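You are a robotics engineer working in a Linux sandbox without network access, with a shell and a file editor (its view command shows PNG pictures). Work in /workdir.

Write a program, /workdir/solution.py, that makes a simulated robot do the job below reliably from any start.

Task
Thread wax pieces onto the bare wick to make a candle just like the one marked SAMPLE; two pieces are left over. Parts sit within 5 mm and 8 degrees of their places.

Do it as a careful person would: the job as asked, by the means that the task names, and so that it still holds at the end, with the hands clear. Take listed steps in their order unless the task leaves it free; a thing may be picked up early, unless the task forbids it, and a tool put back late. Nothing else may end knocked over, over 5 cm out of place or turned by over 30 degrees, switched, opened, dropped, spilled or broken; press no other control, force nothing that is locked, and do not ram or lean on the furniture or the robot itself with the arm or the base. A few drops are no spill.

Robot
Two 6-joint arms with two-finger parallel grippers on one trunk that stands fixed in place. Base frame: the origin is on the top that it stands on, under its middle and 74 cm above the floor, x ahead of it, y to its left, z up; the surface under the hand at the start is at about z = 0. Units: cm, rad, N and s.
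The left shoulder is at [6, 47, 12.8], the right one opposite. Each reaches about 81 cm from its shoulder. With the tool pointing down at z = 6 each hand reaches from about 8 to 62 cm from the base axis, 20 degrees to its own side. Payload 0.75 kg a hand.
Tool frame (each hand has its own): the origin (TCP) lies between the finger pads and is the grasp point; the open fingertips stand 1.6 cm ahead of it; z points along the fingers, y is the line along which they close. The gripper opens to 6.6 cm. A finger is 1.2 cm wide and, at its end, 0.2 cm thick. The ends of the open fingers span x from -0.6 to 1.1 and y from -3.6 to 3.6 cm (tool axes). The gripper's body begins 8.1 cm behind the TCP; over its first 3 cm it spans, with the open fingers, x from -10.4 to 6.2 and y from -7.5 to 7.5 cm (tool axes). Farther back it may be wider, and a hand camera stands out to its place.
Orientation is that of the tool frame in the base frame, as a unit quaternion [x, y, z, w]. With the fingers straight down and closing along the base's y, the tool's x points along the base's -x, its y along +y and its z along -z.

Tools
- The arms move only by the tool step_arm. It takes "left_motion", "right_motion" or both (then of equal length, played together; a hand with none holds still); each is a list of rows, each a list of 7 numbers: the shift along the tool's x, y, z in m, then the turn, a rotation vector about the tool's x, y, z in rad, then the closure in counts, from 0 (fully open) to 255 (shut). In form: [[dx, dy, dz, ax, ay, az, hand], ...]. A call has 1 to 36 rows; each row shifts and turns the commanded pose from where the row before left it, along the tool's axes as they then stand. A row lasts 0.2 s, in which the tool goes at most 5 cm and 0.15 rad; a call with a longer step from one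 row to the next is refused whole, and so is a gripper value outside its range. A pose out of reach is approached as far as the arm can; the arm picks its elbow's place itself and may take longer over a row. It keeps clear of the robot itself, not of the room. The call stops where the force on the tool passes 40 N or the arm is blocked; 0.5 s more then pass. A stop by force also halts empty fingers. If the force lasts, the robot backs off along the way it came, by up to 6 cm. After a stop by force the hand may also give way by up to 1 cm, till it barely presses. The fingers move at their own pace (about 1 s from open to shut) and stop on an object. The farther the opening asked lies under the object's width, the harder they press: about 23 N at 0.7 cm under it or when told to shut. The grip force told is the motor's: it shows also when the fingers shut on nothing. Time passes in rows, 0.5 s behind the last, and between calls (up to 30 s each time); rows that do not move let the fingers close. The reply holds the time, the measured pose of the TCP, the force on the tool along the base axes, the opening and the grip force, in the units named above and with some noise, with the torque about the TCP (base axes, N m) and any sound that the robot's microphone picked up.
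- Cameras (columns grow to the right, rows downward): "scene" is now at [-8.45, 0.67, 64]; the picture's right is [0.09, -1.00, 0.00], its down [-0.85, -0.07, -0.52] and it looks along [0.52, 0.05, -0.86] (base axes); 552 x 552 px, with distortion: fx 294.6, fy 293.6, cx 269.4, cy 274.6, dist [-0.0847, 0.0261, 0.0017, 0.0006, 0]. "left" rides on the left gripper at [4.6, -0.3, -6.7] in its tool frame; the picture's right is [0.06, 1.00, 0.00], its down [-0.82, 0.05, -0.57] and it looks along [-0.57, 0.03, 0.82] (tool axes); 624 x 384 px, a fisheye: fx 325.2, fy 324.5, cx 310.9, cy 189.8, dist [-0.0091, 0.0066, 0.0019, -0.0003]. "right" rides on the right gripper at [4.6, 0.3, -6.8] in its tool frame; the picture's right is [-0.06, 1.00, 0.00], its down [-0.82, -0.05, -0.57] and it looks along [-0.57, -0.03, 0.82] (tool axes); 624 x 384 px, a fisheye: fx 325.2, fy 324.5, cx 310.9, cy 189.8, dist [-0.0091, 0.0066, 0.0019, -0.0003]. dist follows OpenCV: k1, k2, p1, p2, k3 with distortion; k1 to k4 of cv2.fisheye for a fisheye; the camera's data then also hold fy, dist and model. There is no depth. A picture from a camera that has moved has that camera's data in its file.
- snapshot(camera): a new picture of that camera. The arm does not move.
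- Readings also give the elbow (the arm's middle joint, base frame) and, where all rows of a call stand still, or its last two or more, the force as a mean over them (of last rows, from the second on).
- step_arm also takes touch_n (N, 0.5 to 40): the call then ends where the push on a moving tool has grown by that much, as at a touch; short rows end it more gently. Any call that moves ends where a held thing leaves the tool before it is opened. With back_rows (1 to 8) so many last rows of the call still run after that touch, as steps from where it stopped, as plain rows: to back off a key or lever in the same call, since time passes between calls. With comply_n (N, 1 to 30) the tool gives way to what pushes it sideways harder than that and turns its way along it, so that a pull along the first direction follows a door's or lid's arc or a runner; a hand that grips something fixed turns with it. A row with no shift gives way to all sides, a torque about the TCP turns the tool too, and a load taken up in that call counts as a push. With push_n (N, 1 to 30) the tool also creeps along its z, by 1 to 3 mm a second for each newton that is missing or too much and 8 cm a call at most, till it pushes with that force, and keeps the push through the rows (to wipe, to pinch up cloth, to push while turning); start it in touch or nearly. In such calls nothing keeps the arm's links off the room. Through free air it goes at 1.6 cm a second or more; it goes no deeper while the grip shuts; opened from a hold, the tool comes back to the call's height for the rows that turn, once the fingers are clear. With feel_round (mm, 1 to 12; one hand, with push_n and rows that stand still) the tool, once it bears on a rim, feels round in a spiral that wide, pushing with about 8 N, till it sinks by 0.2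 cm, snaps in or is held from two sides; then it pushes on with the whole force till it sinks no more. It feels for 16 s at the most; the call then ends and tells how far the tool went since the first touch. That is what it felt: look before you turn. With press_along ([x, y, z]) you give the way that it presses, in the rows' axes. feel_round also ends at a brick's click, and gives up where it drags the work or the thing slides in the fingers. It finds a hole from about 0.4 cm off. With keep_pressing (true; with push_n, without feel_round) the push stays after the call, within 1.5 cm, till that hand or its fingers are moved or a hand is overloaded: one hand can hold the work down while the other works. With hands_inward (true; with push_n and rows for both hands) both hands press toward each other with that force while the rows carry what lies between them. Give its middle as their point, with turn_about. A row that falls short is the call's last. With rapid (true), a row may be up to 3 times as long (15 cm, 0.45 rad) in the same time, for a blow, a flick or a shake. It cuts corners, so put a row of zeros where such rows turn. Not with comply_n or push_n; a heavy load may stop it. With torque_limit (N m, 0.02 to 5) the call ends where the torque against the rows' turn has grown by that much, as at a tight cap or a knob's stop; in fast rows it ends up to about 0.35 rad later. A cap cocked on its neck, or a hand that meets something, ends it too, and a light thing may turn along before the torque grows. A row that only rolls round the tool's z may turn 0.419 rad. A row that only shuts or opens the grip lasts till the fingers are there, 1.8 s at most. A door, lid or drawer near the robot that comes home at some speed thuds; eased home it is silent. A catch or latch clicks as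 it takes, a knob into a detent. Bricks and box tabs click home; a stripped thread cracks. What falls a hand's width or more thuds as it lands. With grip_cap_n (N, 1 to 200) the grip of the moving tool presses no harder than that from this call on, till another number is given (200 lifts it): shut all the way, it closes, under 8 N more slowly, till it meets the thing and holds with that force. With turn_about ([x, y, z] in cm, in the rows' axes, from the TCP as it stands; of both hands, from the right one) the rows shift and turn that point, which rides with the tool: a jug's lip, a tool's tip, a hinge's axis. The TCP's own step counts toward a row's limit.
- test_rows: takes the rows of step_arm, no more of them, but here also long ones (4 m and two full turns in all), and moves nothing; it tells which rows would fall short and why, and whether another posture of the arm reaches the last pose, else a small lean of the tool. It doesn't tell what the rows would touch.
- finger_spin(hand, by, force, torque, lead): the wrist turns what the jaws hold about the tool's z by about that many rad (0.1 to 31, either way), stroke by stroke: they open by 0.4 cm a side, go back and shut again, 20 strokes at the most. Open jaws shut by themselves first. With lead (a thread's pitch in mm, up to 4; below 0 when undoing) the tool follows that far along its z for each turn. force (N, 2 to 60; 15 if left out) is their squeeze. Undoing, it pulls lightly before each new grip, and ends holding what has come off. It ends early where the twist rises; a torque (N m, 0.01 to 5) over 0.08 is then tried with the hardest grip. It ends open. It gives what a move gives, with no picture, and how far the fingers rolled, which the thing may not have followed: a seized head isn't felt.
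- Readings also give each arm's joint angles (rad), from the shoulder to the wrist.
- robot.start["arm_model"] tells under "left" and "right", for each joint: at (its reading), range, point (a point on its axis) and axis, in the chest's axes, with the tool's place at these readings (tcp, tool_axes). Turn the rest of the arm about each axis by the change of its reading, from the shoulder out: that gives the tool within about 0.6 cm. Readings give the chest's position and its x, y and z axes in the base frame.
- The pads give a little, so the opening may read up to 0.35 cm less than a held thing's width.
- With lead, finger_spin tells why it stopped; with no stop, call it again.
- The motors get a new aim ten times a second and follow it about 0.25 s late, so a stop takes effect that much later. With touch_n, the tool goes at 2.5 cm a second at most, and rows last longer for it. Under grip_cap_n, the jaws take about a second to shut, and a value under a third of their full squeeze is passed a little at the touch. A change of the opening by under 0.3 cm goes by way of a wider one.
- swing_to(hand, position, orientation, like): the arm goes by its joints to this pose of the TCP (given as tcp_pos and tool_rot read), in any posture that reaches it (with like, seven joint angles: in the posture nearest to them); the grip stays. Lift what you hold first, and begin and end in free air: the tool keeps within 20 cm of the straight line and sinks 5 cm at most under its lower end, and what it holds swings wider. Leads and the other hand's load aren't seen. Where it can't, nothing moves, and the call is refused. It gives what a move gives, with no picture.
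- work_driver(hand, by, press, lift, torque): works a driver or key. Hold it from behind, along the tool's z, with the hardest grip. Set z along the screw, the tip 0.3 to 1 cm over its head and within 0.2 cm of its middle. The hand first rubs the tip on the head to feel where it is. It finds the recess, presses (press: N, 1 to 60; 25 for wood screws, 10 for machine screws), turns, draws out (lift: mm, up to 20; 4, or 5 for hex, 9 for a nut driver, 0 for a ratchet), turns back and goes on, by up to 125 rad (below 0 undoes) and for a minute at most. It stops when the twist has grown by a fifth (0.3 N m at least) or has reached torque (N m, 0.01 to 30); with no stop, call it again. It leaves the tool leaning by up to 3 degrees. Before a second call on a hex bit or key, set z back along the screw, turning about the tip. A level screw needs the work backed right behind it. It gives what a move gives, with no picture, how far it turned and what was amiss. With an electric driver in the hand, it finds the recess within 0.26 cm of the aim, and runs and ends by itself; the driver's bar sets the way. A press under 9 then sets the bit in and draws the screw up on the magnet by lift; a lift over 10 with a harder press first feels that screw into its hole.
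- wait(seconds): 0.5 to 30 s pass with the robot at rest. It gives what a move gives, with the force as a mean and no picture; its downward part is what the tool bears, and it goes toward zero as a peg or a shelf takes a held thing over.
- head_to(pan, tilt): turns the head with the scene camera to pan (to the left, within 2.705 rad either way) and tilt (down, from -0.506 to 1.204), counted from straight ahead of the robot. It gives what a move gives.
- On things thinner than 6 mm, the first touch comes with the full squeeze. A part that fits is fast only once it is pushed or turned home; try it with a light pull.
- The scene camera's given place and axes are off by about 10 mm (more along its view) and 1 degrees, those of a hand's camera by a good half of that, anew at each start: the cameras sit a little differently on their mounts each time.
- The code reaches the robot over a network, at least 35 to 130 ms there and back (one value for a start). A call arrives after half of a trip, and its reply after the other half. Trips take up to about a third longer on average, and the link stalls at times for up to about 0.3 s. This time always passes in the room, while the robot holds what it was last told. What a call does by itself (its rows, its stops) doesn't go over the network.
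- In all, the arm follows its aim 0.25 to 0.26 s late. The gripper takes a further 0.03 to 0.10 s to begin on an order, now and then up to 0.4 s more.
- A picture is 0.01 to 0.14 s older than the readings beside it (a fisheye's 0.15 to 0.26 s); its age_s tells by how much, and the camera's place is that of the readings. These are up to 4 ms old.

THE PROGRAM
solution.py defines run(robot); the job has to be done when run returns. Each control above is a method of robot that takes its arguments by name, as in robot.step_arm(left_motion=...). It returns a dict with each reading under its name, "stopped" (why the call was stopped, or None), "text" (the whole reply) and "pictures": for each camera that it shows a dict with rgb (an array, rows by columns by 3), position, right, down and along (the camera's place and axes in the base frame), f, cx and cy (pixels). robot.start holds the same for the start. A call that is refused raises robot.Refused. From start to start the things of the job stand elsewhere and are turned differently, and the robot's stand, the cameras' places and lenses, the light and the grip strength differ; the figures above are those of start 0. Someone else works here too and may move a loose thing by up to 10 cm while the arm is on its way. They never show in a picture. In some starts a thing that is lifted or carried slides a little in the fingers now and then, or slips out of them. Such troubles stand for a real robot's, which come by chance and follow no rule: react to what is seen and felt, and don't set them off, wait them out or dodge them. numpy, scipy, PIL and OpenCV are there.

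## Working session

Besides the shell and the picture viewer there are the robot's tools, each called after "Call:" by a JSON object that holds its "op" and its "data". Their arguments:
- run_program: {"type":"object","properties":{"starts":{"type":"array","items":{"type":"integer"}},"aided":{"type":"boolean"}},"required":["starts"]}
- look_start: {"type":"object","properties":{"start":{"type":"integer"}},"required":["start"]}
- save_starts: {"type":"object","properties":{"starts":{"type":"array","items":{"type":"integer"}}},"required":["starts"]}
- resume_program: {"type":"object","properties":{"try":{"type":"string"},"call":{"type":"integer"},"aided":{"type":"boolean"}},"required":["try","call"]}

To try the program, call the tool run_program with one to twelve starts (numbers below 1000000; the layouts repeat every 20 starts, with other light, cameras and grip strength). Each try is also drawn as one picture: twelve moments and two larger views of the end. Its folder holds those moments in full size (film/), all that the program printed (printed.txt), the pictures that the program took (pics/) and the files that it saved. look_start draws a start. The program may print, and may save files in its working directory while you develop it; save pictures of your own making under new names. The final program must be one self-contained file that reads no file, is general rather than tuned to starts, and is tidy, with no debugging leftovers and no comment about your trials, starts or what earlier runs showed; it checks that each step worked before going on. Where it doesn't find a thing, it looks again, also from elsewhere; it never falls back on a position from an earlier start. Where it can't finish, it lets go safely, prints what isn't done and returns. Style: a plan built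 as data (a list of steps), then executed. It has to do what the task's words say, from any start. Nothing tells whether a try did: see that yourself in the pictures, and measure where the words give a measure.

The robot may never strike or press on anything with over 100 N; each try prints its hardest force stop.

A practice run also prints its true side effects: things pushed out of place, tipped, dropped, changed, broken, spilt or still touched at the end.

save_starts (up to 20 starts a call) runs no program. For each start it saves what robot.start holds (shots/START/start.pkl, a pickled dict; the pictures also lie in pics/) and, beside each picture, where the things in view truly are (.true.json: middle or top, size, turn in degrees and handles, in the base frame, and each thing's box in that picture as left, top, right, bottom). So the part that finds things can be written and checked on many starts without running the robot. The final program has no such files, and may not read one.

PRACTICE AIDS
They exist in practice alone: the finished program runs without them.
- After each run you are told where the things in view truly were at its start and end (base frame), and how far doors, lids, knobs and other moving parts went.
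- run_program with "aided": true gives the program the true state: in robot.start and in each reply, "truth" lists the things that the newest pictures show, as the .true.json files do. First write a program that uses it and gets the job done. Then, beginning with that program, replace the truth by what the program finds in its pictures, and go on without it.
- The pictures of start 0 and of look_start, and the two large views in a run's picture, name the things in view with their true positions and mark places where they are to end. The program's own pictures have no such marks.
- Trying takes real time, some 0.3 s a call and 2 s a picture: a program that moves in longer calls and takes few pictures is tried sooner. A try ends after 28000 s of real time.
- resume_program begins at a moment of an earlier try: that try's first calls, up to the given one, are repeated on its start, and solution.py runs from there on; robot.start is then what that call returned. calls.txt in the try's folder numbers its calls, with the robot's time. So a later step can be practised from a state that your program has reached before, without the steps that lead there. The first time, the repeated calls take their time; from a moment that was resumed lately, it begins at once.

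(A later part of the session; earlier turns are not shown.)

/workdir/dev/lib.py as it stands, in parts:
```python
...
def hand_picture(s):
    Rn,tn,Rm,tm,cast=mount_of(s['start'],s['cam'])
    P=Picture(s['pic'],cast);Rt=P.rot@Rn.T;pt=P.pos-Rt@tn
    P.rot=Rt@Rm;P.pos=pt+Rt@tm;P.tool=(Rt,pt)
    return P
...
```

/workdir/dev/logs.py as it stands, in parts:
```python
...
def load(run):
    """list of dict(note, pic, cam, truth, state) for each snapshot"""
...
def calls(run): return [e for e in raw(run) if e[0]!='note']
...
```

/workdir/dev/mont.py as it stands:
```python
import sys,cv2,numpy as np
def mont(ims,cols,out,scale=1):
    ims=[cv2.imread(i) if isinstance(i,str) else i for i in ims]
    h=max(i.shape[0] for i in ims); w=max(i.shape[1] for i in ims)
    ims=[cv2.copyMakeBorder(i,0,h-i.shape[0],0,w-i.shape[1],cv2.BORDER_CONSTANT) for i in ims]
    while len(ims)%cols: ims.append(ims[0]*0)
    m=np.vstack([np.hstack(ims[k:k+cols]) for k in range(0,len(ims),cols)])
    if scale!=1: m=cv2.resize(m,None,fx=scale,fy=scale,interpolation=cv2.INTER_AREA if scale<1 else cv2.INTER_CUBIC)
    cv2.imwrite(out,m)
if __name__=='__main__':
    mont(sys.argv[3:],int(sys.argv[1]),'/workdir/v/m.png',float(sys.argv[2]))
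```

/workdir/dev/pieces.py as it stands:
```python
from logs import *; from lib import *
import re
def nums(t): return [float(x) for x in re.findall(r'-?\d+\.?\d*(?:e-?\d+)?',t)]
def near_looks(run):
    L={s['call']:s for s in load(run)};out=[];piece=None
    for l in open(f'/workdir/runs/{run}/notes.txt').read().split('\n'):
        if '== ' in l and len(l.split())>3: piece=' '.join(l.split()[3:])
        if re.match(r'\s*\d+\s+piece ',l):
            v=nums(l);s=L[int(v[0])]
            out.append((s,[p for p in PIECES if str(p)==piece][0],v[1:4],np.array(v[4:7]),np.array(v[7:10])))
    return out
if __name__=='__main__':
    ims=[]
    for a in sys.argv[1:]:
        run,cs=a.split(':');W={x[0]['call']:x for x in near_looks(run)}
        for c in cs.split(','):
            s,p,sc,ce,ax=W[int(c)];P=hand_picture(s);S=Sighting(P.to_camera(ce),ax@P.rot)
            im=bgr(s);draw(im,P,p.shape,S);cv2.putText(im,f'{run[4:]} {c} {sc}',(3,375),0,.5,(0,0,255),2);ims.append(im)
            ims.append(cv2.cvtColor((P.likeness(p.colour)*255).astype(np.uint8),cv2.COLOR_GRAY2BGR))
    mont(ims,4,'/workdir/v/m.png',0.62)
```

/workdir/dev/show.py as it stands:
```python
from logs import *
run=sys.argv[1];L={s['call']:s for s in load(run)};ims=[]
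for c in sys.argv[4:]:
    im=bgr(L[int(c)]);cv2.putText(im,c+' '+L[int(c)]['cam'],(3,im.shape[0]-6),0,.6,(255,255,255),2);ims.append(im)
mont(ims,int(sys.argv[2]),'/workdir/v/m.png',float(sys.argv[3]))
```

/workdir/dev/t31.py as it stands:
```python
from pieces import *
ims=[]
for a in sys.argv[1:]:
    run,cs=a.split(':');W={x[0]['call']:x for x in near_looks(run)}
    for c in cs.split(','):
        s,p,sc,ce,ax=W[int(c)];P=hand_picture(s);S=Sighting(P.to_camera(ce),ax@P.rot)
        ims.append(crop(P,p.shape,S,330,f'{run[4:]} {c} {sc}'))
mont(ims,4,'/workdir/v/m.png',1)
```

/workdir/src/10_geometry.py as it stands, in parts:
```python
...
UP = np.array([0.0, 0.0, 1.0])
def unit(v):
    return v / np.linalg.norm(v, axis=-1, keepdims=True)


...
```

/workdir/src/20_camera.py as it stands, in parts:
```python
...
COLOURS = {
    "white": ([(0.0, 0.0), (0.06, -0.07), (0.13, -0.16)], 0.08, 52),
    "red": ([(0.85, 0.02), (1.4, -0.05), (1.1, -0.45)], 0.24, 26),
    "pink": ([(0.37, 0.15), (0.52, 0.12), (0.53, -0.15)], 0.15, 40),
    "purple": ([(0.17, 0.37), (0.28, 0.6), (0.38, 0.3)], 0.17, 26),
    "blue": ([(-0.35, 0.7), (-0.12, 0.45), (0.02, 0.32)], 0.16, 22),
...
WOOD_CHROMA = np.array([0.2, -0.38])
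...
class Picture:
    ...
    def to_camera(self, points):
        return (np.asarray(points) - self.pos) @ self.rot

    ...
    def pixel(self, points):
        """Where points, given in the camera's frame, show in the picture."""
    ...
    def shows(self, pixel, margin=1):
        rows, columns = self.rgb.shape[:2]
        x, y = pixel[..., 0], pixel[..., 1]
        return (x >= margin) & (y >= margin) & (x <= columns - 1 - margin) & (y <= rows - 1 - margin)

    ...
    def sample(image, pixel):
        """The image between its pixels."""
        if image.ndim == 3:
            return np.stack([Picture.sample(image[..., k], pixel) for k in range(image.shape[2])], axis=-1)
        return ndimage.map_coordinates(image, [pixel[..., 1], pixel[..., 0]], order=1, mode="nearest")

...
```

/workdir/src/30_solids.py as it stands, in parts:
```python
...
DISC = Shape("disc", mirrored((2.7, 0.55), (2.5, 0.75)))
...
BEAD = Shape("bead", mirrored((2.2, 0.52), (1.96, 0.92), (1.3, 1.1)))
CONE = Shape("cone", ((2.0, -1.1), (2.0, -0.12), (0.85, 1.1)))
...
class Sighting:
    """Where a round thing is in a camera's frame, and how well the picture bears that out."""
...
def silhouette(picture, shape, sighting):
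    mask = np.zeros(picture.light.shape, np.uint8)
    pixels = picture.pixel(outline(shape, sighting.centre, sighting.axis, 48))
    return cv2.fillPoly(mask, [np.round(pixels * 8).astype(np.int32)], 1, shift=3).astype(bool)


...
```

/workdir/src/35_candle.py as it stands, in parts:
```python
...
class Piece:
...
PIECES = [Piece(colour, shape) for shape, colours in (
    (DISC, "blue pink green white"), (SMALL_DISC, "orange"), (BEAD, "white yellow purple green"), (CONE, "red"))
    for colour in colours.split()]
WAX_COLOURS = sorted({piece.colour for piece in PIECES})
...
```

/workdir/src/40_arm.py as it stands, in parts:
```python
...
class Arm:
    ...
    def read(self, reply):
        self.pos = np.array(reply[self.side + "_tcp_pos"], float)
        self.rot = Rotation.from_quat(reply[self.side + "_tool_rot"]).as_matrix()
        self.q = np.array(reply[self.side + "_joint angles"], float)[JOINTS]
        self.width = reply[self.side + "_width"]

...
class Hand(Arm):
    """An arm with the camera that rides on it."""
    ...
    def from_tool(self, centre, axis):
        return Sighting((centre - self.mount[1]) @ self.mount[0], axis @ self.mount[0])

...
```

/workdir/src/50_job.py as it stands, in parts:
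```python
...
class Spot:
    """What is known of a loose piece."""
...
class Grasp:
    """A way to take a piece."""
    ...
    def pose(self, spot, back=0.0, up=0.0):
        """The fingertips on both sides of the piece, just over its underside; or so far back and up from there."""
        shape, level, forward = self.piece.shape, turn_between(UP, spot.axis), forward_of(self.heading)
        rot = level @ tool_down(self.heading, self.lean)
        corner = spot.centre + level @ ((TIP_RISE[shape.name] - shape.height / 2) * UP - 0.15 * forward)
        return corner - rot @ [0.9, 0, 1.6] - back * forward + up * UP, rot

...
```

View /workdir/v/m.png

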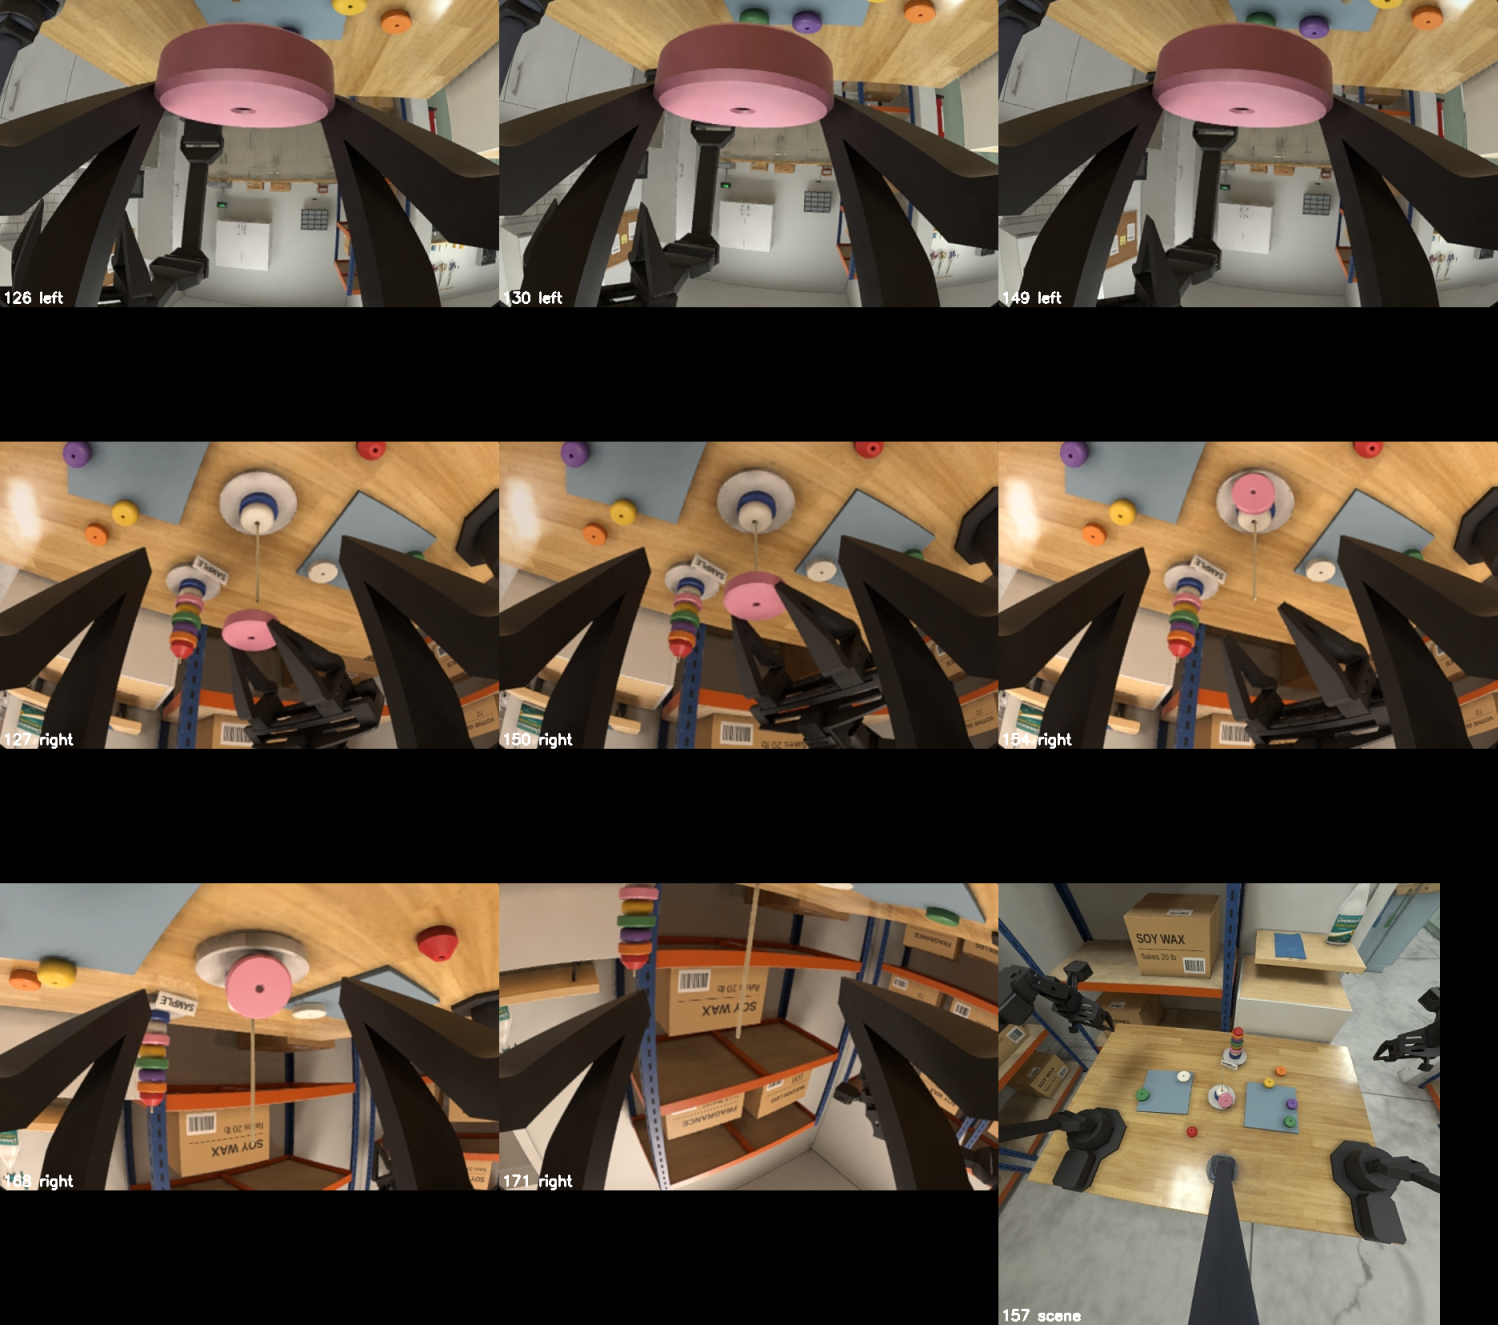

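```bash
cd /workdir/dev; cat > t33.py <<'E'
from pieces import *
import pickle,os
def vis(h,shape,centre,axis):
    P=h.first_picture;held=h.from_tool(centre,axis)
    d=np.arange(0,16,0.05)
    pts=held.centre-(shape.height/2+d[:,None])*held.axis
    px=P.pixel(pts);sil=cv2.dilate(silhouette(P,shape,held).astype(np.uint8),np.ones((3,3)))
    ok=P.shows(px)&(P.sample(sil.astype(np.float32),px)==0)
    return (d[ok][0],d[ok][-1]) if ok.any() else (np.nan,np.nan)
res={}
for st in sorted(int(x) for x in os.listdir('/workdir/shots')):
    class R: pass
    R.start=pickle.load(open(f'/workdir/shots/{st}/start.pkl','rb'))
    for side in ('left','right'):
        h=Hand(R,side);row=[]
        for shape in (DISC,BEAD,CONE):
          for lean in (10,19,28,37,46):
            g=Grasp(Piece('x',shape),h,0,np.radians(lean));sp=Spot(np.array([30,0,1.]),UP,None);pos,rot=g.pose(sp)
            row.append(vis(h,shape,(sp.centre-pos)@rot,UP@rot))
        res[st,side]=np.array(row)
A=np.array(list(res.values()));L=np.nan_to_num(A[...,1]-A[...,0])
print('d0 med',np.nanmedian(A[...,0],0));print('d1 med',np.nanmedian(A[...,1],0))
for q in (0,3,10,25,50): print(q,np.percentile(L,q,axis=0))
for k in sorted(res,key=lambda k:np.nan_to_num(res[k][2,1]-res[k][2,0]))[:8]: print(k,res[k][:5].ravel())
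E
python3 t33.py; python3 - <<'E'
from pieces import *
for d in sorted(glob.glob('/workdir/runs/01[67]_*')):
    try: T=open(d+'/notes.txt').read().split('\n')
    except Exception: continue
    w={};side=None;out={'left':[],'right':[]};holder=None;first=None
    for l in T:
        if '  travel' in l: side=l.split()[2]
        if '== thread' in l: holder=side;first=None
        if '  dish ' in l and 'wick' in l:
            v=nums(l);w[side]=np.array(v[3:6])+17*np.array(v[6:9])
        if ' measure ' in l:
            tip=np.array(nums(l)[-3:])
            if first is None: first=tip
        if '== let_go' in l: out[holder].append(np.r_[tip-w[holder],tip,np.linalg.norm(tip-first)])
    for s in out:
        if out[s]:
            o=np.array(out[s]);print(d[-12:],s[0],len(o),'vs own watch',np.abs(o[:,:3]).max(0),'spread',np.ptp(o[:,3:6],axis=0),'z %.1f'%o[:,5].mean(),'drift %.2f'%o[:,6].max())
E
```

```text
d0 med [7.85 4.8  3.15 2.15 1.4  4.88 3.   2.05 1.4  0.9  4.83 3.2  2.25 1.55 1.05]
d1 med [15.95 10.18  7.18  5.62  4.7  15.95  9.93  6.93  5.38  4.45 15.95 10.25  7.25  5.7   4.78]
0 [0.   0.35 0.75 1.1  1.35 5.05 2.85 2.05 1.85 1.8  5.85 3.05 2.25 2.05 2.  ]
3 [2.06 1.52 1.51 1.69 1.81 6.64 3.72 2.74 2.34 2.18 7.34 3.86 2.86 2.49 2.36]
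10 [5.65 3.19 2.55 2.4  2.4  9.35 5.09 3.65 3.   2.75 9.89 5.25 3.79 3.2  2.94]
25 [ 7.03  4.04  3.1   2.8   2.7  10.47  5.79  4.09  3.38  3.05 10.64  5.9   4.24  3.54  3.24]
50 [ 8.08  5.5   4.1   3.55  3.33 11.08  7.03  4.92  4.05  3.6  11.12  7.12  5.1   4.18  3.8 ]
(33, 'left') [ nan  nan 6.8  7.15 4.25 5.   2.8  3.9  1.9  3.25]
(7, 'left') [12.9  13.2   6.65  7.45  4.15  5.25  2.75  4.1   1.8   3.4 ]
(16, 'right') [12.25 13.4   6.45  7.6   4.    5.35  2.6   4.15  1.75  3.45]
(30, 'right') [11.75 13.55  6.35  7.7   4.05  5.45  2.65  4.25  1.8   3.55]
(26, 'left') [11.45 13.7   6.15  7.8   3.9   5.5   2.55  4.3   1.7   3.55]
(45, 'right') [10.8  14.55  6.05  8.25  3.85  5.8   2.55  4.55  1.7   3.75]
(20, 'right') [10.   15.35  5.65  8.7   3.65  6.1   2.45  4.8   1.65  4.  ]
(37, 'left') [10.05 15.25  5.7   8.65  3.6   6.05  2.4   4.75  1.6   3.95]
/016_start15 l 5 vs own watch [0.73 0.37 0.77] spread [0.21 0.17 0.37] z 17.9 drift 0.13
/016_start15 r 3 vs own watch [1.38 0.61 0.55] spread [0.08 0.07 0.11] z 17.5 drift 0.18
/016_start16 l 4 vs own watch [0.36 0.72 1.2 ] spread [0.34 0.5  1.09] z 17.5 drift 0.51
/016_start16 r 4 vs own watch [0.49 1.81 0.28] spread [0.22 0.13 0.1 ] z 17.7 drift 0.09
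/016_start19 l 4 vs own watch [0.49 0.41 0.34] spread [0.17 0.22 0.38] z 17.2 drift 0.14
/016_start19 r 4 vs own watch [1.28 0.88 0.23] spread [0.07 0.23 0.23] z 17.6 drift 0.38
s/016_start3 l 5 vs own watch [0.68 0.56 0.35] spread [0.14 0.36 0.15] z 17.0 drift 0.27
s/016_start3 r 3 vs own watch [0.16 0.33 0.43] spread [0.02 0.11 0.23] z 17.9 drift 0.16
s/016_start7 l 2 vs own watch [0.38 0.18 0.58] spread [0.02 0.3  0.27] z 17.9 drift 0.19
s/016_start7 r 2 vs own watch [0.24 0.74 0.33] spread [0.06 0.1  0.1 ] z 17.9 drift 0.09
s/016_start8 l 6 vs own watch [0.78 0.32 0.63] spread [0.34 0.63 0.59] z 17.4 drift 0.49
s/016_start8 r 2 vs own watch [0.82 0.91 0.32] spread [0.08 0.1  0.25] z 18.1 drift 0.20
s/017_start0 l 5 vs own watch [0.9  0.66 0.54] spread [0.28 0.26 0.55] z 17.8 drift 0.38
s/017_start0 r 3 vs own watch [0.72 0.57 0.54] spread [0.01 0.1  0.13] z 18.2 drift 0.39
/017_start10 l 3 vs own watch [1.14 0.58 0.48] spread [0.01 0.18 0.05] z 17.5 drift 0.29
/017_start10 r 5 vs own watch [0.54 0.26 0.96] spread [0.58 0.47 0.29] z 18.3 drift 0.34
/017_start12 l 4 vs own watch [1.27 0.15 0.52] spread [0.09 0.2  0.3 ] z 17.8 drift 0.30
/017_start12 r 4 vs own watch [1.22 0.48 1.13] spread [0.12 0.15 0.27] z 17.5 drift 0.23
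/017_start13 l 4 vs own watch [1.25 0.54 0.46] spread [0.16 0.34 0.49] z 18.3 drift 0.21
/017_start13 r 4 vs own watch [1.31 1.56 0.98] spread [0.24 0.2  0.27] z 17.7 drift 0.21
/017_start14 l 5 vs own watch [0.37 0.43 1.51] spread [0.28 0.25 1.23] z 17.6 drift 0.27
/017_start14 r 3 vs own watch [1.22 1.66 0.45] spread [0.24 0.23 0.21] z 17.7 drift 0.22
/017_start17 l 4 vs own watch [2.07 0.28 0.51] spread [0.33 0.39 0.62] z 17.1 drift 0.52
/017_start17 r 4 vs own watch [0.83 1.37 0.74] spread [0.07 0.13 0.22] z 18.1 drift 0.34
/017_start18 l 4 vs own watch [0.34 0.41 1.31] spread [0.12 0.24 0.81] z 17.7 drift 0.23
/017_start18 r 4 vs own watch [0.28 0.87 0.57] spread [0.1  0.12 0.21] z 17.5 drift 0.25
s/017_start7 l 2 vs own watch [3.65 1.31 2.21] spread [3.32 1.32 2.55] z 19.1 drift 1.90
s/017_start7 r 1 vs own watch [0.26 0.4  0.06] spread [0. 0. 0.] z 18.1 drift 0.09
```

```bash
cd /workdir/dev; n(){ awk -v a=$2 -v b=$3 '$1>=a && $1<=b' ../runs/$1/notes.txt | cut -c1-${4:-200}; }; n 017_start10 44 57; echo; n 017_start13 280 291; echo; n 017_start10 160 275 130 | grep -v "travel\|come down\|survey\|dishes"; python3 - <<'E'
from logs import *
for run,c in (('017_start10',57),('017_start13',291)):
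    C=calls(run);n,kw,r=C[c];print(n,{k:(np.round(v,3) if 'motion' in k else v) for k,v in kw.items()});print(r['text'][:900])
E
```

```text
  44   dish 1.00 1.00 [16.6  -1.3   0.69] [0.05 0.09 0.99] wick 0.91
  44   travel left [ 7.11  9.66 29.  ] gap 3.94 3
  46   dish 0.98 1.00 [18.2  -0.76  0.09] [-0.05  0.04  1.  ] wick 0.79
  47   held 0.88 0.98 1.00 [0.54 0.01 1.05] [-0.48 -0.02 -0.88] 5.20
  48   measure 1.00 0.92 0.00 wick 0.70 0.67 rough [ 2.8  -1.94 -0.21] aside [-0.13  1.08] gap 2.65 tilt 0.12 creep [-0.14 -0.08 -0.  ] tip [17.4  -2.35 17.22]
  49   come down 0 [ 0.06 -0.15  0.01] lag [-3. -3. -5. -8. -1. 12.] [-1  1  1 -1 -1  1]
  50   come down 0 [0.   0.07 0.09] lag [-3. -3. -4. -6.  1.  8.] [-1  1  1 -1 -1  1]
  51   come down 1 [-0.25  0.17  0.65] lag [-11.   5.   2.  -1.   1.   3.] [-1  1  1 -1 -1  1]
  52   come down 2 [0.07 0.14 0.67] lag [-10.  14.   8.  -0.   6.  12.] [-1  1  1 -1 -1  1]
  53   held 0.91 0.98 1.00 [ 0.54 -0.01  1.05] [-0.48 -0.   -0.88] 5.20
  54   measure 1.00 0.93 0.00 wick 0.49 0.72 rough [ 3.06 -2.91 -1.67] aside [-0.22 -0.08] gap 1.41 tilt 0.81 creep [-0.1  -0.03  0.07] tip [17.76 -2.06 17.15]
  55   come down 0 [-0.12  0.18  0.94] lag [-15.  24.  21.   4.   1.   6.] [-1  1  1 -1 -1  1]
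  56   come down 1 [0.09 0.25 0.97] lag [-15.  36.  28.  10.  11.   5.] [-1  1  1 -1 -1  1]
  57 TROUBLE thread the right arm fell short (held back)
  57 == get_clear blue disc

 280   held 0.78 0.70 1.00 [0.65 0.03 0.93] [-0.49  0.01 -0.87] 4.61
 280 == carry orange small disc
 280   heading 5 depth 5.00 fall 0.30
 280   travel left [23.21 -6.   23.13] gap 4.22 1
 281 == thread orange small disc
 281   travel right [ 15.01 -18.65  29.  ] gap 5.87 1
 283   dish 0.84 0.91 [25.77 -5.43  1.52] [-0.13 -0.07  0.99] wick 0.66
 283   travel right [ 17.33 -19.86  29.  ] gap 5.61 1
 285   dish 0.86 0.91 [25.57 -5.95  0.91] [-0.12 -0.08  0.99] wick 0.67
 286   held 0.97 0.87 1.00 [0.66 0.05 0.94] [-0.48  0.01 -0.88] 4.61
 287   measure 0.78 0.89 1.00 wick 0.34 0.71 rough [2.03 1.33 0.49] aside [ 0.85 -1.55] gap 2.64 tilt -0.44 creep [-0.02  0.16  0.06] tip [22.44 -4.53 16.66]
 288   come down 0 [-0.   -0.03  0.05] lag [-3. -9.  3. -3. -7.  1.] [-1  1  1  1 -1 -1]
 289   come down 0 [-0.42 -0.6   1.36] lag [-13.   1.  20.  -5.   3.  -0.] [-1  1  1  1 -1 -1]
 290   come down 1 [-0.27 -0.12  1.32] lag [-17.  20.  26. -12.   5.   2.] [-1  1  1  1 -1 -1]
 291 TROUBLE thread the left arm fell short (held back)
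 291 == get_clear orange small disc

 160   piece 0.85 0.97 0.01 [ 38.14 -14.86   1.74] [0.47 0.   0.88]
 160   grasp choice right cost 12.18 swing -75.00 lean 46.00
 163   piece 0.91 0.90 0.00 [ 38.88 -15.1    1.13] [ 0.5  -0.01  0.87]
 165   piece 0.85 0.90 0.00 [ 38.33 -15.22   1.37] [0.48 0.02 0.88]
 168   piece 0.44 0.83 0.00 [ 38.05 -15.43   1.58] [ 0.47 -0.09  0.88]
 168 TROUBLE reach_for the yellow bead is not where it was
 168 == get_clear yellow bead
 169 == find yellow bead
 170 == reach_for yellow bead
 170   grasp choice right cost 2.50 swing -30.00 lean 28.00
 173   piece 0.86 0.95 0.00 [ 38.37 -14.73   1.76] [0.4  0.01 0.91]
 173   grasp choice right cost 7.19 swing -45.00 lean 46.00
 176   piece 0.93 0.94 0.00 [ 38.51 -14.46   1.75] [0.45 0.07 0.89]
 178   piece 0.82 0.95 0.00 [ 38.19 -14.85   1.72] [0.48 0.01 0.88]
 181   piece 0.44 0.83 0.80 [ 38.11 -15.29   1.89] [ 0.37 -0.05  0.93]
 181   miss 0.25 0.48 -0.04
 185   piece 0.73 0.90 0.00 [ 37.9  -15.2    1.85] [0.44 0.03 0.9 ]
 185   miss 0.18 -0.22 0.18
 185 == take yellow bead
 188   held 0.80 0.91 0.00 [0.49 0.01 1.34] [-0.76  0.06 -0.65] 4.27
 188 == carry yellow bead
 188   heading 4 depth 10.90 fall 0.30
 189 == thread yellow bead
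 191   dish 0.79 0.95 [16.52 -0.95  1.72] [0.07 0.01 1.  ] wick 0.88
 193   dish 0.76 0.95 [16.42 -1.16  1.44] [0.06 0.01 1.  ] wick 0.87
 194   held 0.40 0.75 0.00 [0.55 0.23 1.04] [-0.73  0.   -0.69] 4.27
 194 TROUBLE thread the yellow bead is not between the fingers
 194 == get_clear yellow bead
 198   held 0.70 0.91 0.00 [ 0.51 -0.    1.37] [-0.75  0.06 -0.66] 4.24
 198   heading 4 depth 10.90 fall 0.30
 198 == find yellow bead
 199 == carry yellow bead
 199   heading 4 depth 10.90 fall 0.30
 200 == thread yellow bead
 202   dish 0.80 0.94 [16.43 -1.04  1.57] [0.06 0.01 1.  ] wick 0.81
 203   held 0.32 0.63 1.00 [ 0.2  -0.03  0.76] [-0.41  0.26 -0.88] 4.23
 203 TROUBLE thread the yellow bead is not between the fingers
 203 == get_clear yellow bead
 207   held 0.71 0.91 0.00 [ 0.51 -0.    1.37] [-0.75  0.05 -0.66] 4.23
 207   heading 4 depth 10.90 fall 0.30
 211 == find yellow bead
 212 == reach_for yellow bead
 212   grasp choice right cost 3.01 swing -15.00 lean 28.00
 215   piece 0.85 0.97 0.15 [ 38.62 -14.82   1.82] [0.34 0.01 0.94]
 215   grasp choice right cost 7.76 swing -45.00 lean 46.00
 218   piece 0.86 0.96 0.00 [ 38.77 -14.5    1.56] [0.45 0.01 0.89]
 220   piece 0.75 0.94 0.00 [ 38.53 -14.91   1.68] [0.39 0.   0.92]
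 224   piece 0.33 0.82 0.29 [ 38.39 -15.3    1.78] [ 0.28 -0.13  0.95]
 224 TROUBLE reach_for the yellow bead is not where it was
 224 == get_clear yellow bead
 225 == find yellow bead
 256 TROUBLE find the yellow bead is nowhere in view
 256 == get_clear yellow bead
 256 == find yellow bead
 257 == reach_for yellow bead
 257   grasp choice right cost 3.01 swing -15.00 lean 28.00
 260   piece 0.85 0.97 0.19 [ 38.58 -14.84   1.9 ] [0.35 0.01 0.94]
 260   grasp choice right cost 9.92 swing -45.00 lean 46.00
 263   piece 0.90 0.90 0.00 [ 38.82 -14.46   1.65] [0.33 0.01 0.94]
 265   piece 0.83 0.90 0.00 [ 38.55 -14.77   1.82] [0.35 0.05 0.94]
 268   piece 0.39 0.76 1.00 [ 38.18 -15.2    1.98] [0.25 0.06 0.97]
 268 TROUBLE reach_for the yellow bead is not where it was
 268 == get_clear yellow bead
 269 == find yellow bead
 270 == reach_for yellow bead
 270   grasp choice right cost 3.00 swing -15.00 lean 28.00
 273   piece 0.89 0.98 0.32 [ 38.58 -14.81   1.84] [0.34 0.02 0.94]
 273   grasp choice right cost 10.24 swing -15.00 lean 46.00
step_arm {'right_motion': array([[-1.00e-03,  4.00e-03, -9.00e-03, -7.00e-03,  3.00e-03, -1.10e-02,
         2.55e+02],
       [-1.00e-03,  4.00e-03, -9.00e-03, -7.00e-03,  4.00e-03, -1.10e-02,
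         2.55e+02],
       [ 0.00e+00,  0.00e+00,  0.00e+00,  0.00e+00,  0.00e+00,  0.00e+00,
         2.55e+02],
       [ 3.00e-03, -4.00e-03,  1.00e-02,  9.00e-03,  9.00e-03,  8.00e-03,
         2.55e+02],
       [ 3.00e-03, -3.00e-03,  8.00e-03,  7.00e-03,  6.00e-03,  6.00e-03,
         2.55e+02],
       [ 2.00e-03, -2.00e-03,  5.00e-03,  4.00e-03,  4.00e-03,  4.00e-03,
         2.55e+02],
       [ 1.00e-03, -1.00e-03,  2.00e-03,  2.00e-03,  2.00e-03,  2.00e-03,
         2.55e+02],
       [ 0.00e+00,  0.00e+00,  0.00e+00,  0.00e+00,  0.00e+00,  0.00e+00,
         2.55e+02]])}
clock: 93.5
left_tcp_pos: [7.39, 9.73, 28.03]
left_tool_rot: [0.391, 0.909, -0.049, 0.138]
left_wrist_force: [0.6, -3.2, 1.7]
left_moment: [0.03, 0.06, -0.08]
left_width: 6.6
left_grip_force: 0.0
left_joint angles: [1.656, -0.073, 0.0, 1.511, -0.229, 1.52, 0.833]
left_elbow: [5.89, 43.23, 43.1]
right_tcp_pos: [17.59, -2.09, 20.44]
right_tool_rot: [-0.451, 0.847, 0.134, 0.247]
right_wrist_force: [-4.0, -4.3, 31.5]
right_moment: [-0.19, 0.0, -0.05]
right_width: 5.2
right_grip_force: 32.9
right_joint angles: [1.415, 0.031, 0.0, 1.719, -0.293, 0.887, 0.564]
right_elbow: [6.97, -40.36, 42.6]
right joints allow a turn about the tool's z of: [2.443, -3.491]
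chest position: [0.0, -0.0, 12.8]
chest axes: [[1.0, 0.0, 0.0002], [0.0, 1.0, 0.0], [-0.0002, 0.0, 1.0]]
head pan, tilt: [-0.014, 1.14]
step_arm {'left_motion': array([[-3.00e-03, -4.00e-03, -7.00e-03, -2.00e-03,  1.00e-03,  2.00e-03,
         2.55e+02],
       [-3.00e-03, -4.00e-03, -8.00e-03, -2.00e-03,  0.00e+00,  2.00e-03,
         2.55e+02],
       [ 0.00e+00,  0.00e+00,  0.00e+00,  0.00e+00,  0.00e+00,  0.00e+00,
         2.55e+02],
       [ 5.00e-03,  5.00e-03,  1.00e-02, -1.00e-03,  1.10e-02, -3.00e-03,
         2.55e+02],
       [ 4.00e-03,  4.00e-03,  8.00e-03, -1.00e-03,  8.00e-03, -2.00e-03,
         2.55e+02],
       [ 3.00e-03,  2.00e-03,  5.00e-03, -1.00e-03,  5.00e-03, -2.00e-03,
         2.55e+02],
       [ 1.00e-03,  1.00e-03,  3.00e-03, -0.00e+00,  3.00e-03, -1.00e-03,
         2.55e+02],
       [ 0.00e+00,  0.00e+00,  0.00e+00,  0.00e+00,  0.00e+00,  0.00e+00,
         2.55e+02]])}
clock: 458.3
left_tcp_pos: [22.24, -4.83, 20.4]
left_tool_rot: [0.557, 0.778, -0.197, 0.212]
left_wrist_force: [-4.2, 2.2, 25.1]
left_moment: [0.25, -0.05, 0.04]
left_width: 4.6
left_grip_force: 26.5
left_joint angles: [1.241, 0.262, 0.0, 1.415, 0.094, 0.885, -0.042]
left_elbow: [10.34, 34.49, 40.07]
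right_tcp_pos: [17.29, -19.79, 28.36]
right_tool_rot: [-0.549, 0.823, 0.08, 0.123]
right_wrist_force: [0.3, 2.5, 0.5]
right_moment: [0.0, -0.05, -0.07]
right_width: 6.62
right_grip_force: 0.0
right_joint angles: [1.182, -0.393, 0.0, 1.806, -0.005, 1.433, 0.005]
right_elbow: [3.98, -52.65, 42.76]
left joints allow a turn about the tool's z of: [2.967, -2.967]
chest position: [-0.0, -0.0, 12.79]
chest axes: [[1.0, 0.0, 0.0002], [0.0, 1.0, -0.0001], [-0.0002, 0.0001, 1.0]]
head pan, tilt: [-0.045, 1.105]
```

```bash
cd /workdir/dev; cat > tips.py <<'E'
from pieces import *
def dish_looks(run):
    L={s['call']:s for s in load(run)};out=[];layers=[];piece=None
    for l in open(f'/workdir/runs/{run}/notes.txt').read().split('\n'):
        if '== ' in l and len(l.split())>3:
            p=' '.join(l.split()[3:])
            if piece and p!=piece: layers=layers+[[q for q in PIECES if str(q)==piece][0]]
            piece=p if p!='None' else None
        if '  dish ' in l and 'wick' in l:
            v=nums(l);out.append((L[int(v[0])],layers,np.array(v[3:6]),unit(np.array(v[6:9]))))
    return out
def tipcrop(P,tip,txt,size=300,h=45):
    m=P.pixel(P.to_camera(tip));k=size/2/h
    M=np.array([[k,0,size/2-k*m[0]],[0,k,size/2-k*m[1]]])
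    im=cv2.warpAffine(P.rgb[:,:,::-1].astype(np.uint8),M,(size,size),flags=cv2.INTER_CUBIC)
    for d in (-1,1): cv2.line(im,(size//2+d*15,size//2),(size//2+d*30,size//2),(0,255,0),1)
    cv2.putText(im,txt,(2,12),0,.42,(255,255,255));return im
if __name__=='__main__':
    ims=[]
    for a in sys.argv[1:]:
        run,cs=a.split(':');W={x[0]['call']:x for x in dish_looks(run)}
        for c in cs.split(','):
            s,layers,foot,up=W[int(c)];P=hand_picture(s);ims.append(tipcrop(P,foot+17*up,f'{run[4:]} {c} {up}'))
    mont(ims,4,'/workdir/v/m.png',1)
E
grep "  dish " ../runs/017_start10/notes.txt | head -8;grep "  dish " ../runs/017_start13/notes.txt | cut -c1-80; python3 tips.py 017_start10:44,46 017_start13:283,285; cp ../v/m.png ../v/a.png; python3 t31.py 017_start10:168,181,224,408; cp ../v/m.png ../v/b.png; python3 show.py 017_start10 4 0.53 48 54 194 203; python3 mont.py 1 1 ../v/a.png ../v/b.png ../v/m.png
```

```text
   7   dish 0.99 1.00 [17.3  -1.06  0.27] [ 0.02 -0.    1.  ] wick 0.87
   9   dish 1.00 1.00 [16.97 -1.14  0.56] [0.03 0.01 1.  ] wick 0.84
  11   dish 0.88 0.99 [18.01 -1.56  2.01] [-0.03 -0.04  1.  ] wick 0.85
  13   dish 0.93 0.99 [17.8  -1.39  2.13] [-0.03 -0.05  1.  ] wick 0.84
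  36   dish 0.94 0.97 [17.11 -0.77  0.25] [0.01 0.06 1.  ] wick 0.83
  38   dish 1.00 1.00 [17.55 -0.99  0.06] [-0.01  0.06  1.  ] wick 0.80
  40   dish 0.97 1.00 [16.88 -1.26  0.36] [0.03 0.08 1.  ] wick 0.87
  42   dish 1.00 1.00 [17.91 -0.89  0.04] [-0.03  0.05  1.  ] wick 0.75
   7   dish 0.99 1.00 [20.36 -6.51  1.76] [0.06 0.08 1.  ] wick 0.88
   9   dish 1.00 1.00 [20.54 -6.57  2.17] [0.06 0.09 0.99] wick 0.89
  11   dish 0.94 0.99 [25.43 -6.01  0.81] [-0.07  0.03  1.  ] wick 0.78
  13   dish 0.95 0.98 [25.67 -5.46  1.35] [-0.08  0.02  1.  ] wick 0.77
  40   dish 0.98 1.00 [20.51 -6.54  2.25] [0.06 0.09 0.99] wick 0.87
  80   dish 0.98 0.98 [20.23 -6.29  1.33] [0.07 0.07 1.  ] wick 0.75
 123   dish 0.94 0.96 [25.71 -5.48  1.52] [-0.09  0.01  1.  ] wick 0.70
 125   dish 0.95 0.96 [25.54 -5.99  0.87] [-0.08  0.01  1.  ] wick 0.74
 171   dish 0.80 0.95 [20.31 -6.27  1.35] [0.06 0.07 1.  ] wick 0.76
 208   dish 0.81 0.91 [25.76 -5.46  1.51] [-0.08  0.01  1.  ] wick 0.71
 249   dish 0.82 0.92 [20.31 -6.11  1.5 ] [0.06 0.08 1.  ] wick 0.85
 283   dish 0.84 0.91 [25.77 -5.43  1.52] [-0.13 -0.07  0.99] wick 0.66
 285   dish 0.86 0.91 [25.57 -5.95  0.91] [-0.12 -0.08  0.99] wick 0.67
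 299   dish 0.85 0.90 [25.93 -5.33  1.27] [-0.07  0.03  1.  ] wick 0.52
 339   dish 0.81 0.91 [25.82 -5.42  1.45] [-0.09 -0.01  1.  ] wick 0.76
```

View /workdir/v/m.png

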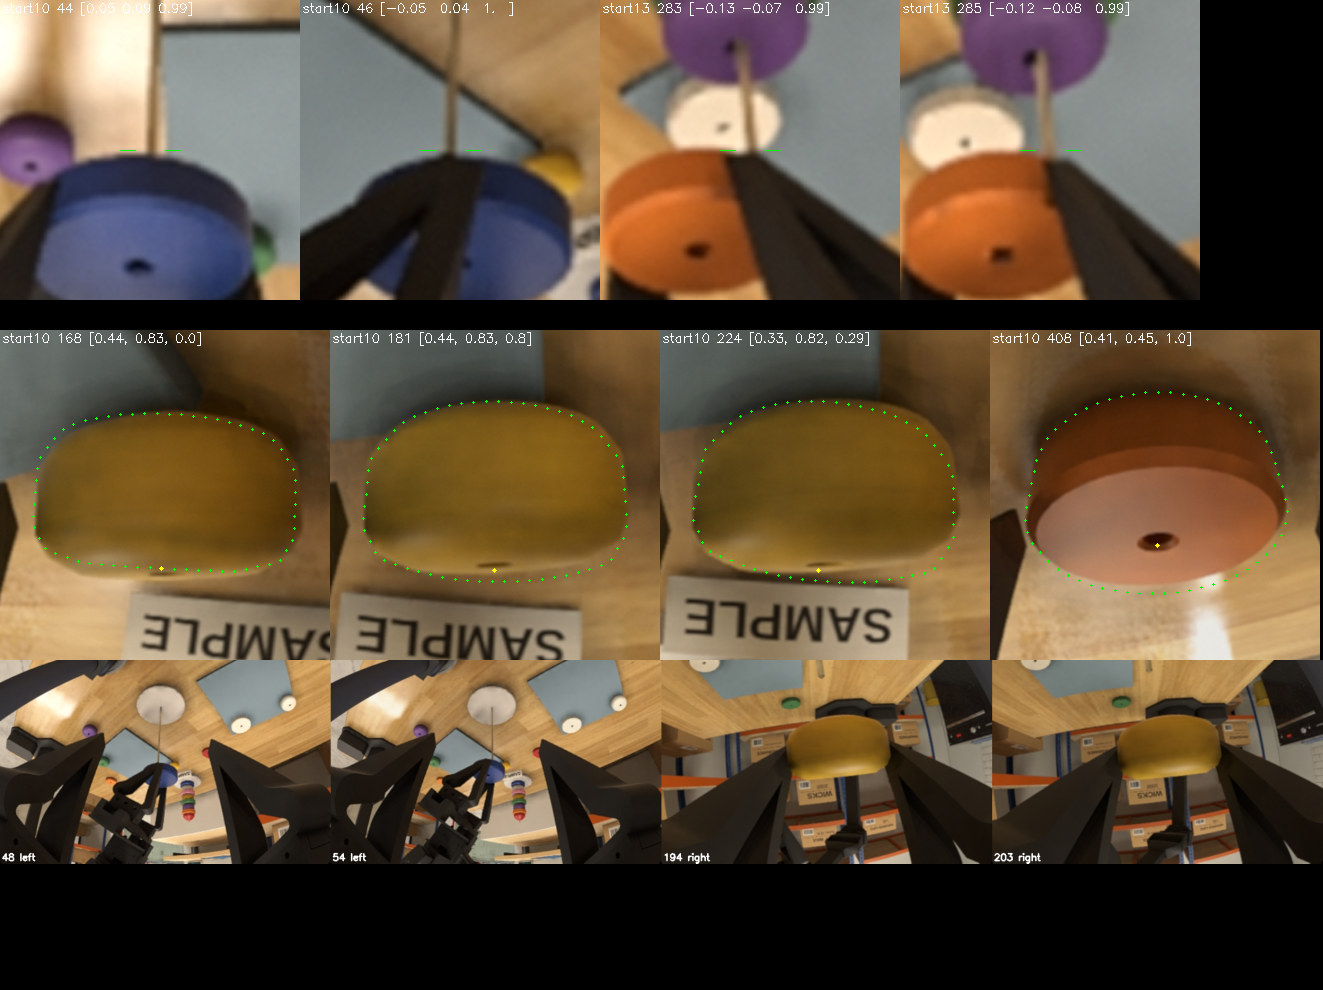

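```bash
cd /workdir/dev; cat > t34.py <<'E'
from pieces import *
import os,pickle
# dataset of near looks and held looks: file, mount, guess, result
def held_looks(run):
    L={s['call']:s for s in load(run)};out=[];piece=None
    for l in open(f'/workdir/runs/{run}/notes.txt').read().split('\n'):
        if '== ' in l and len(l.split())>3: piece=' '.join(l.split()[3:])
        if re.match(r'\s*\d+\s+held ',l):
            v=nums(l);out.append((L[int(v[0])],[p for p in PIECES if str(p)==piece][0],v[1:4],np.array(v[4:7]),unit(np.array(v[7:10]))))
    return out
if __name__=='__main__':
    pts={}
    for d in sorted(glob.glob('/workdir/runs/017_*')):
        run=d.split('/')[-1]
        for s,p,sc,ce,ax in near_looks(run):
            if sc[0]<0.4: continue
            P=hand_picture(s);m=cv2.erode(silhouette(P,p.shape,Sighting(P.to_camera(ce),unit(ax)@P.rot)).astype(np.uint8),np.ones((7,7)))>0
            i=np.random.permutation(m.sum())[:300]
            pts.setdefault(p.colour,[]).append(np.c_[P.chroma[m],P.light[m]][i])
        low=[(x[0]['call'],str(x[1])[:6],x[2]) for x in near_looks(run) if x[2][0]*x[2][1]<0.5]
        lh=[(x[0]['call'],str(x[1])[:6],x[2]) for x in held_looks(run) if x[2][0]*x[2][1]<0.45]
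        print(run,low,'HELD',lh)
    ims=[]
    for c in WAX_COLOURS:
        X=np.vstack(pts[c]);im=np.full((360,360,3),255,np.uint8);f=lambda q:(int(130+q[0]*110),int(110-q[1]*110))
        for q in X: cv2.circle(im,f(q),0,(int(min(q[2]*1.5,255)),0,int(max(255-q[2]*1.5,0))),1)
        tr,st,le=COLOURS[c]
        for a,b in zip(tr,tr[1:]): cv2.line(im,f(a),f(b),(0,160,0),1)
        for a in tr: cv2.circle(im,f(a),int(st*110),(0,160,0),1)
        cv2.circle(im,f(WOOD_CHROMA),4,(0,0,0),-1);cv2.circle(im,f((0,0)),3,(99,99,99),-1);cv2.putText(im,c+' %d'%np.percentile(X[:,2],5),(3,14),0,.5,(0,0,0));ims.append(im)
    mont(ims,4,'/workdir/v/m.png',1)
E
python3 t34.py
```

```text
017_start0 [(138, 'yellow', [0.75, 0.66, 1.0])] HELD []
017_start10 [(168, 'yellow', [0.44, 0.83, 0.0]), (181, 'yellow', [0.44, 0.83, 0.8]), (224, 'yellow', [0.33, 0.82, 0.29]), (268, 'yellow', [0.39, 0.76, 1.0]), (404, 'orange', [0.9, 0.55, 1.0]), (408, 'orange', [0.41, 0.45, 1.0])] HELD [(194, 'yellow', [0.4, 0.75, 0.0]), (203, 'yellow', [0.32, 0.63, 1.0])]
017_start12 [] HELD []
017_start13 [(277, 'orange', [0.75, 0.66, 1.0])] HELD []
017_start14 [(27, 'blue d', [0.0, 0.0, 1.0]), (296, 'orange', [0.71, 0.69, 1.0])] HELD [(324, 'orange', [0.62, 0.67, 1.0])]
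017_start17 [(125, 'pink d', [0.11, 0.61, 0.0]), (290, 'orange', [0.68, 0.53, 1.0])] HELD [(238, 'green ', [0.5, 0.87, 1.0]), (293, 'orange', [0.6, 0.5, 1.0])]
017_start18 [] HELD [(275, 'orange', [0.65, 0.69, 1.0])]
017_start7 [(171, 'pink d', [0.0, 0.0, 1.0]), (179, 'pink d', [0.0, 0.0, 1.0]), (220, 'pink d', [0.0, 0.0, 1.0]), (228, 'pink d', [0.0, 0.0, 1.0]), (269, 'pink d', [0.0, 0.0, 1.0])] HELD []
```

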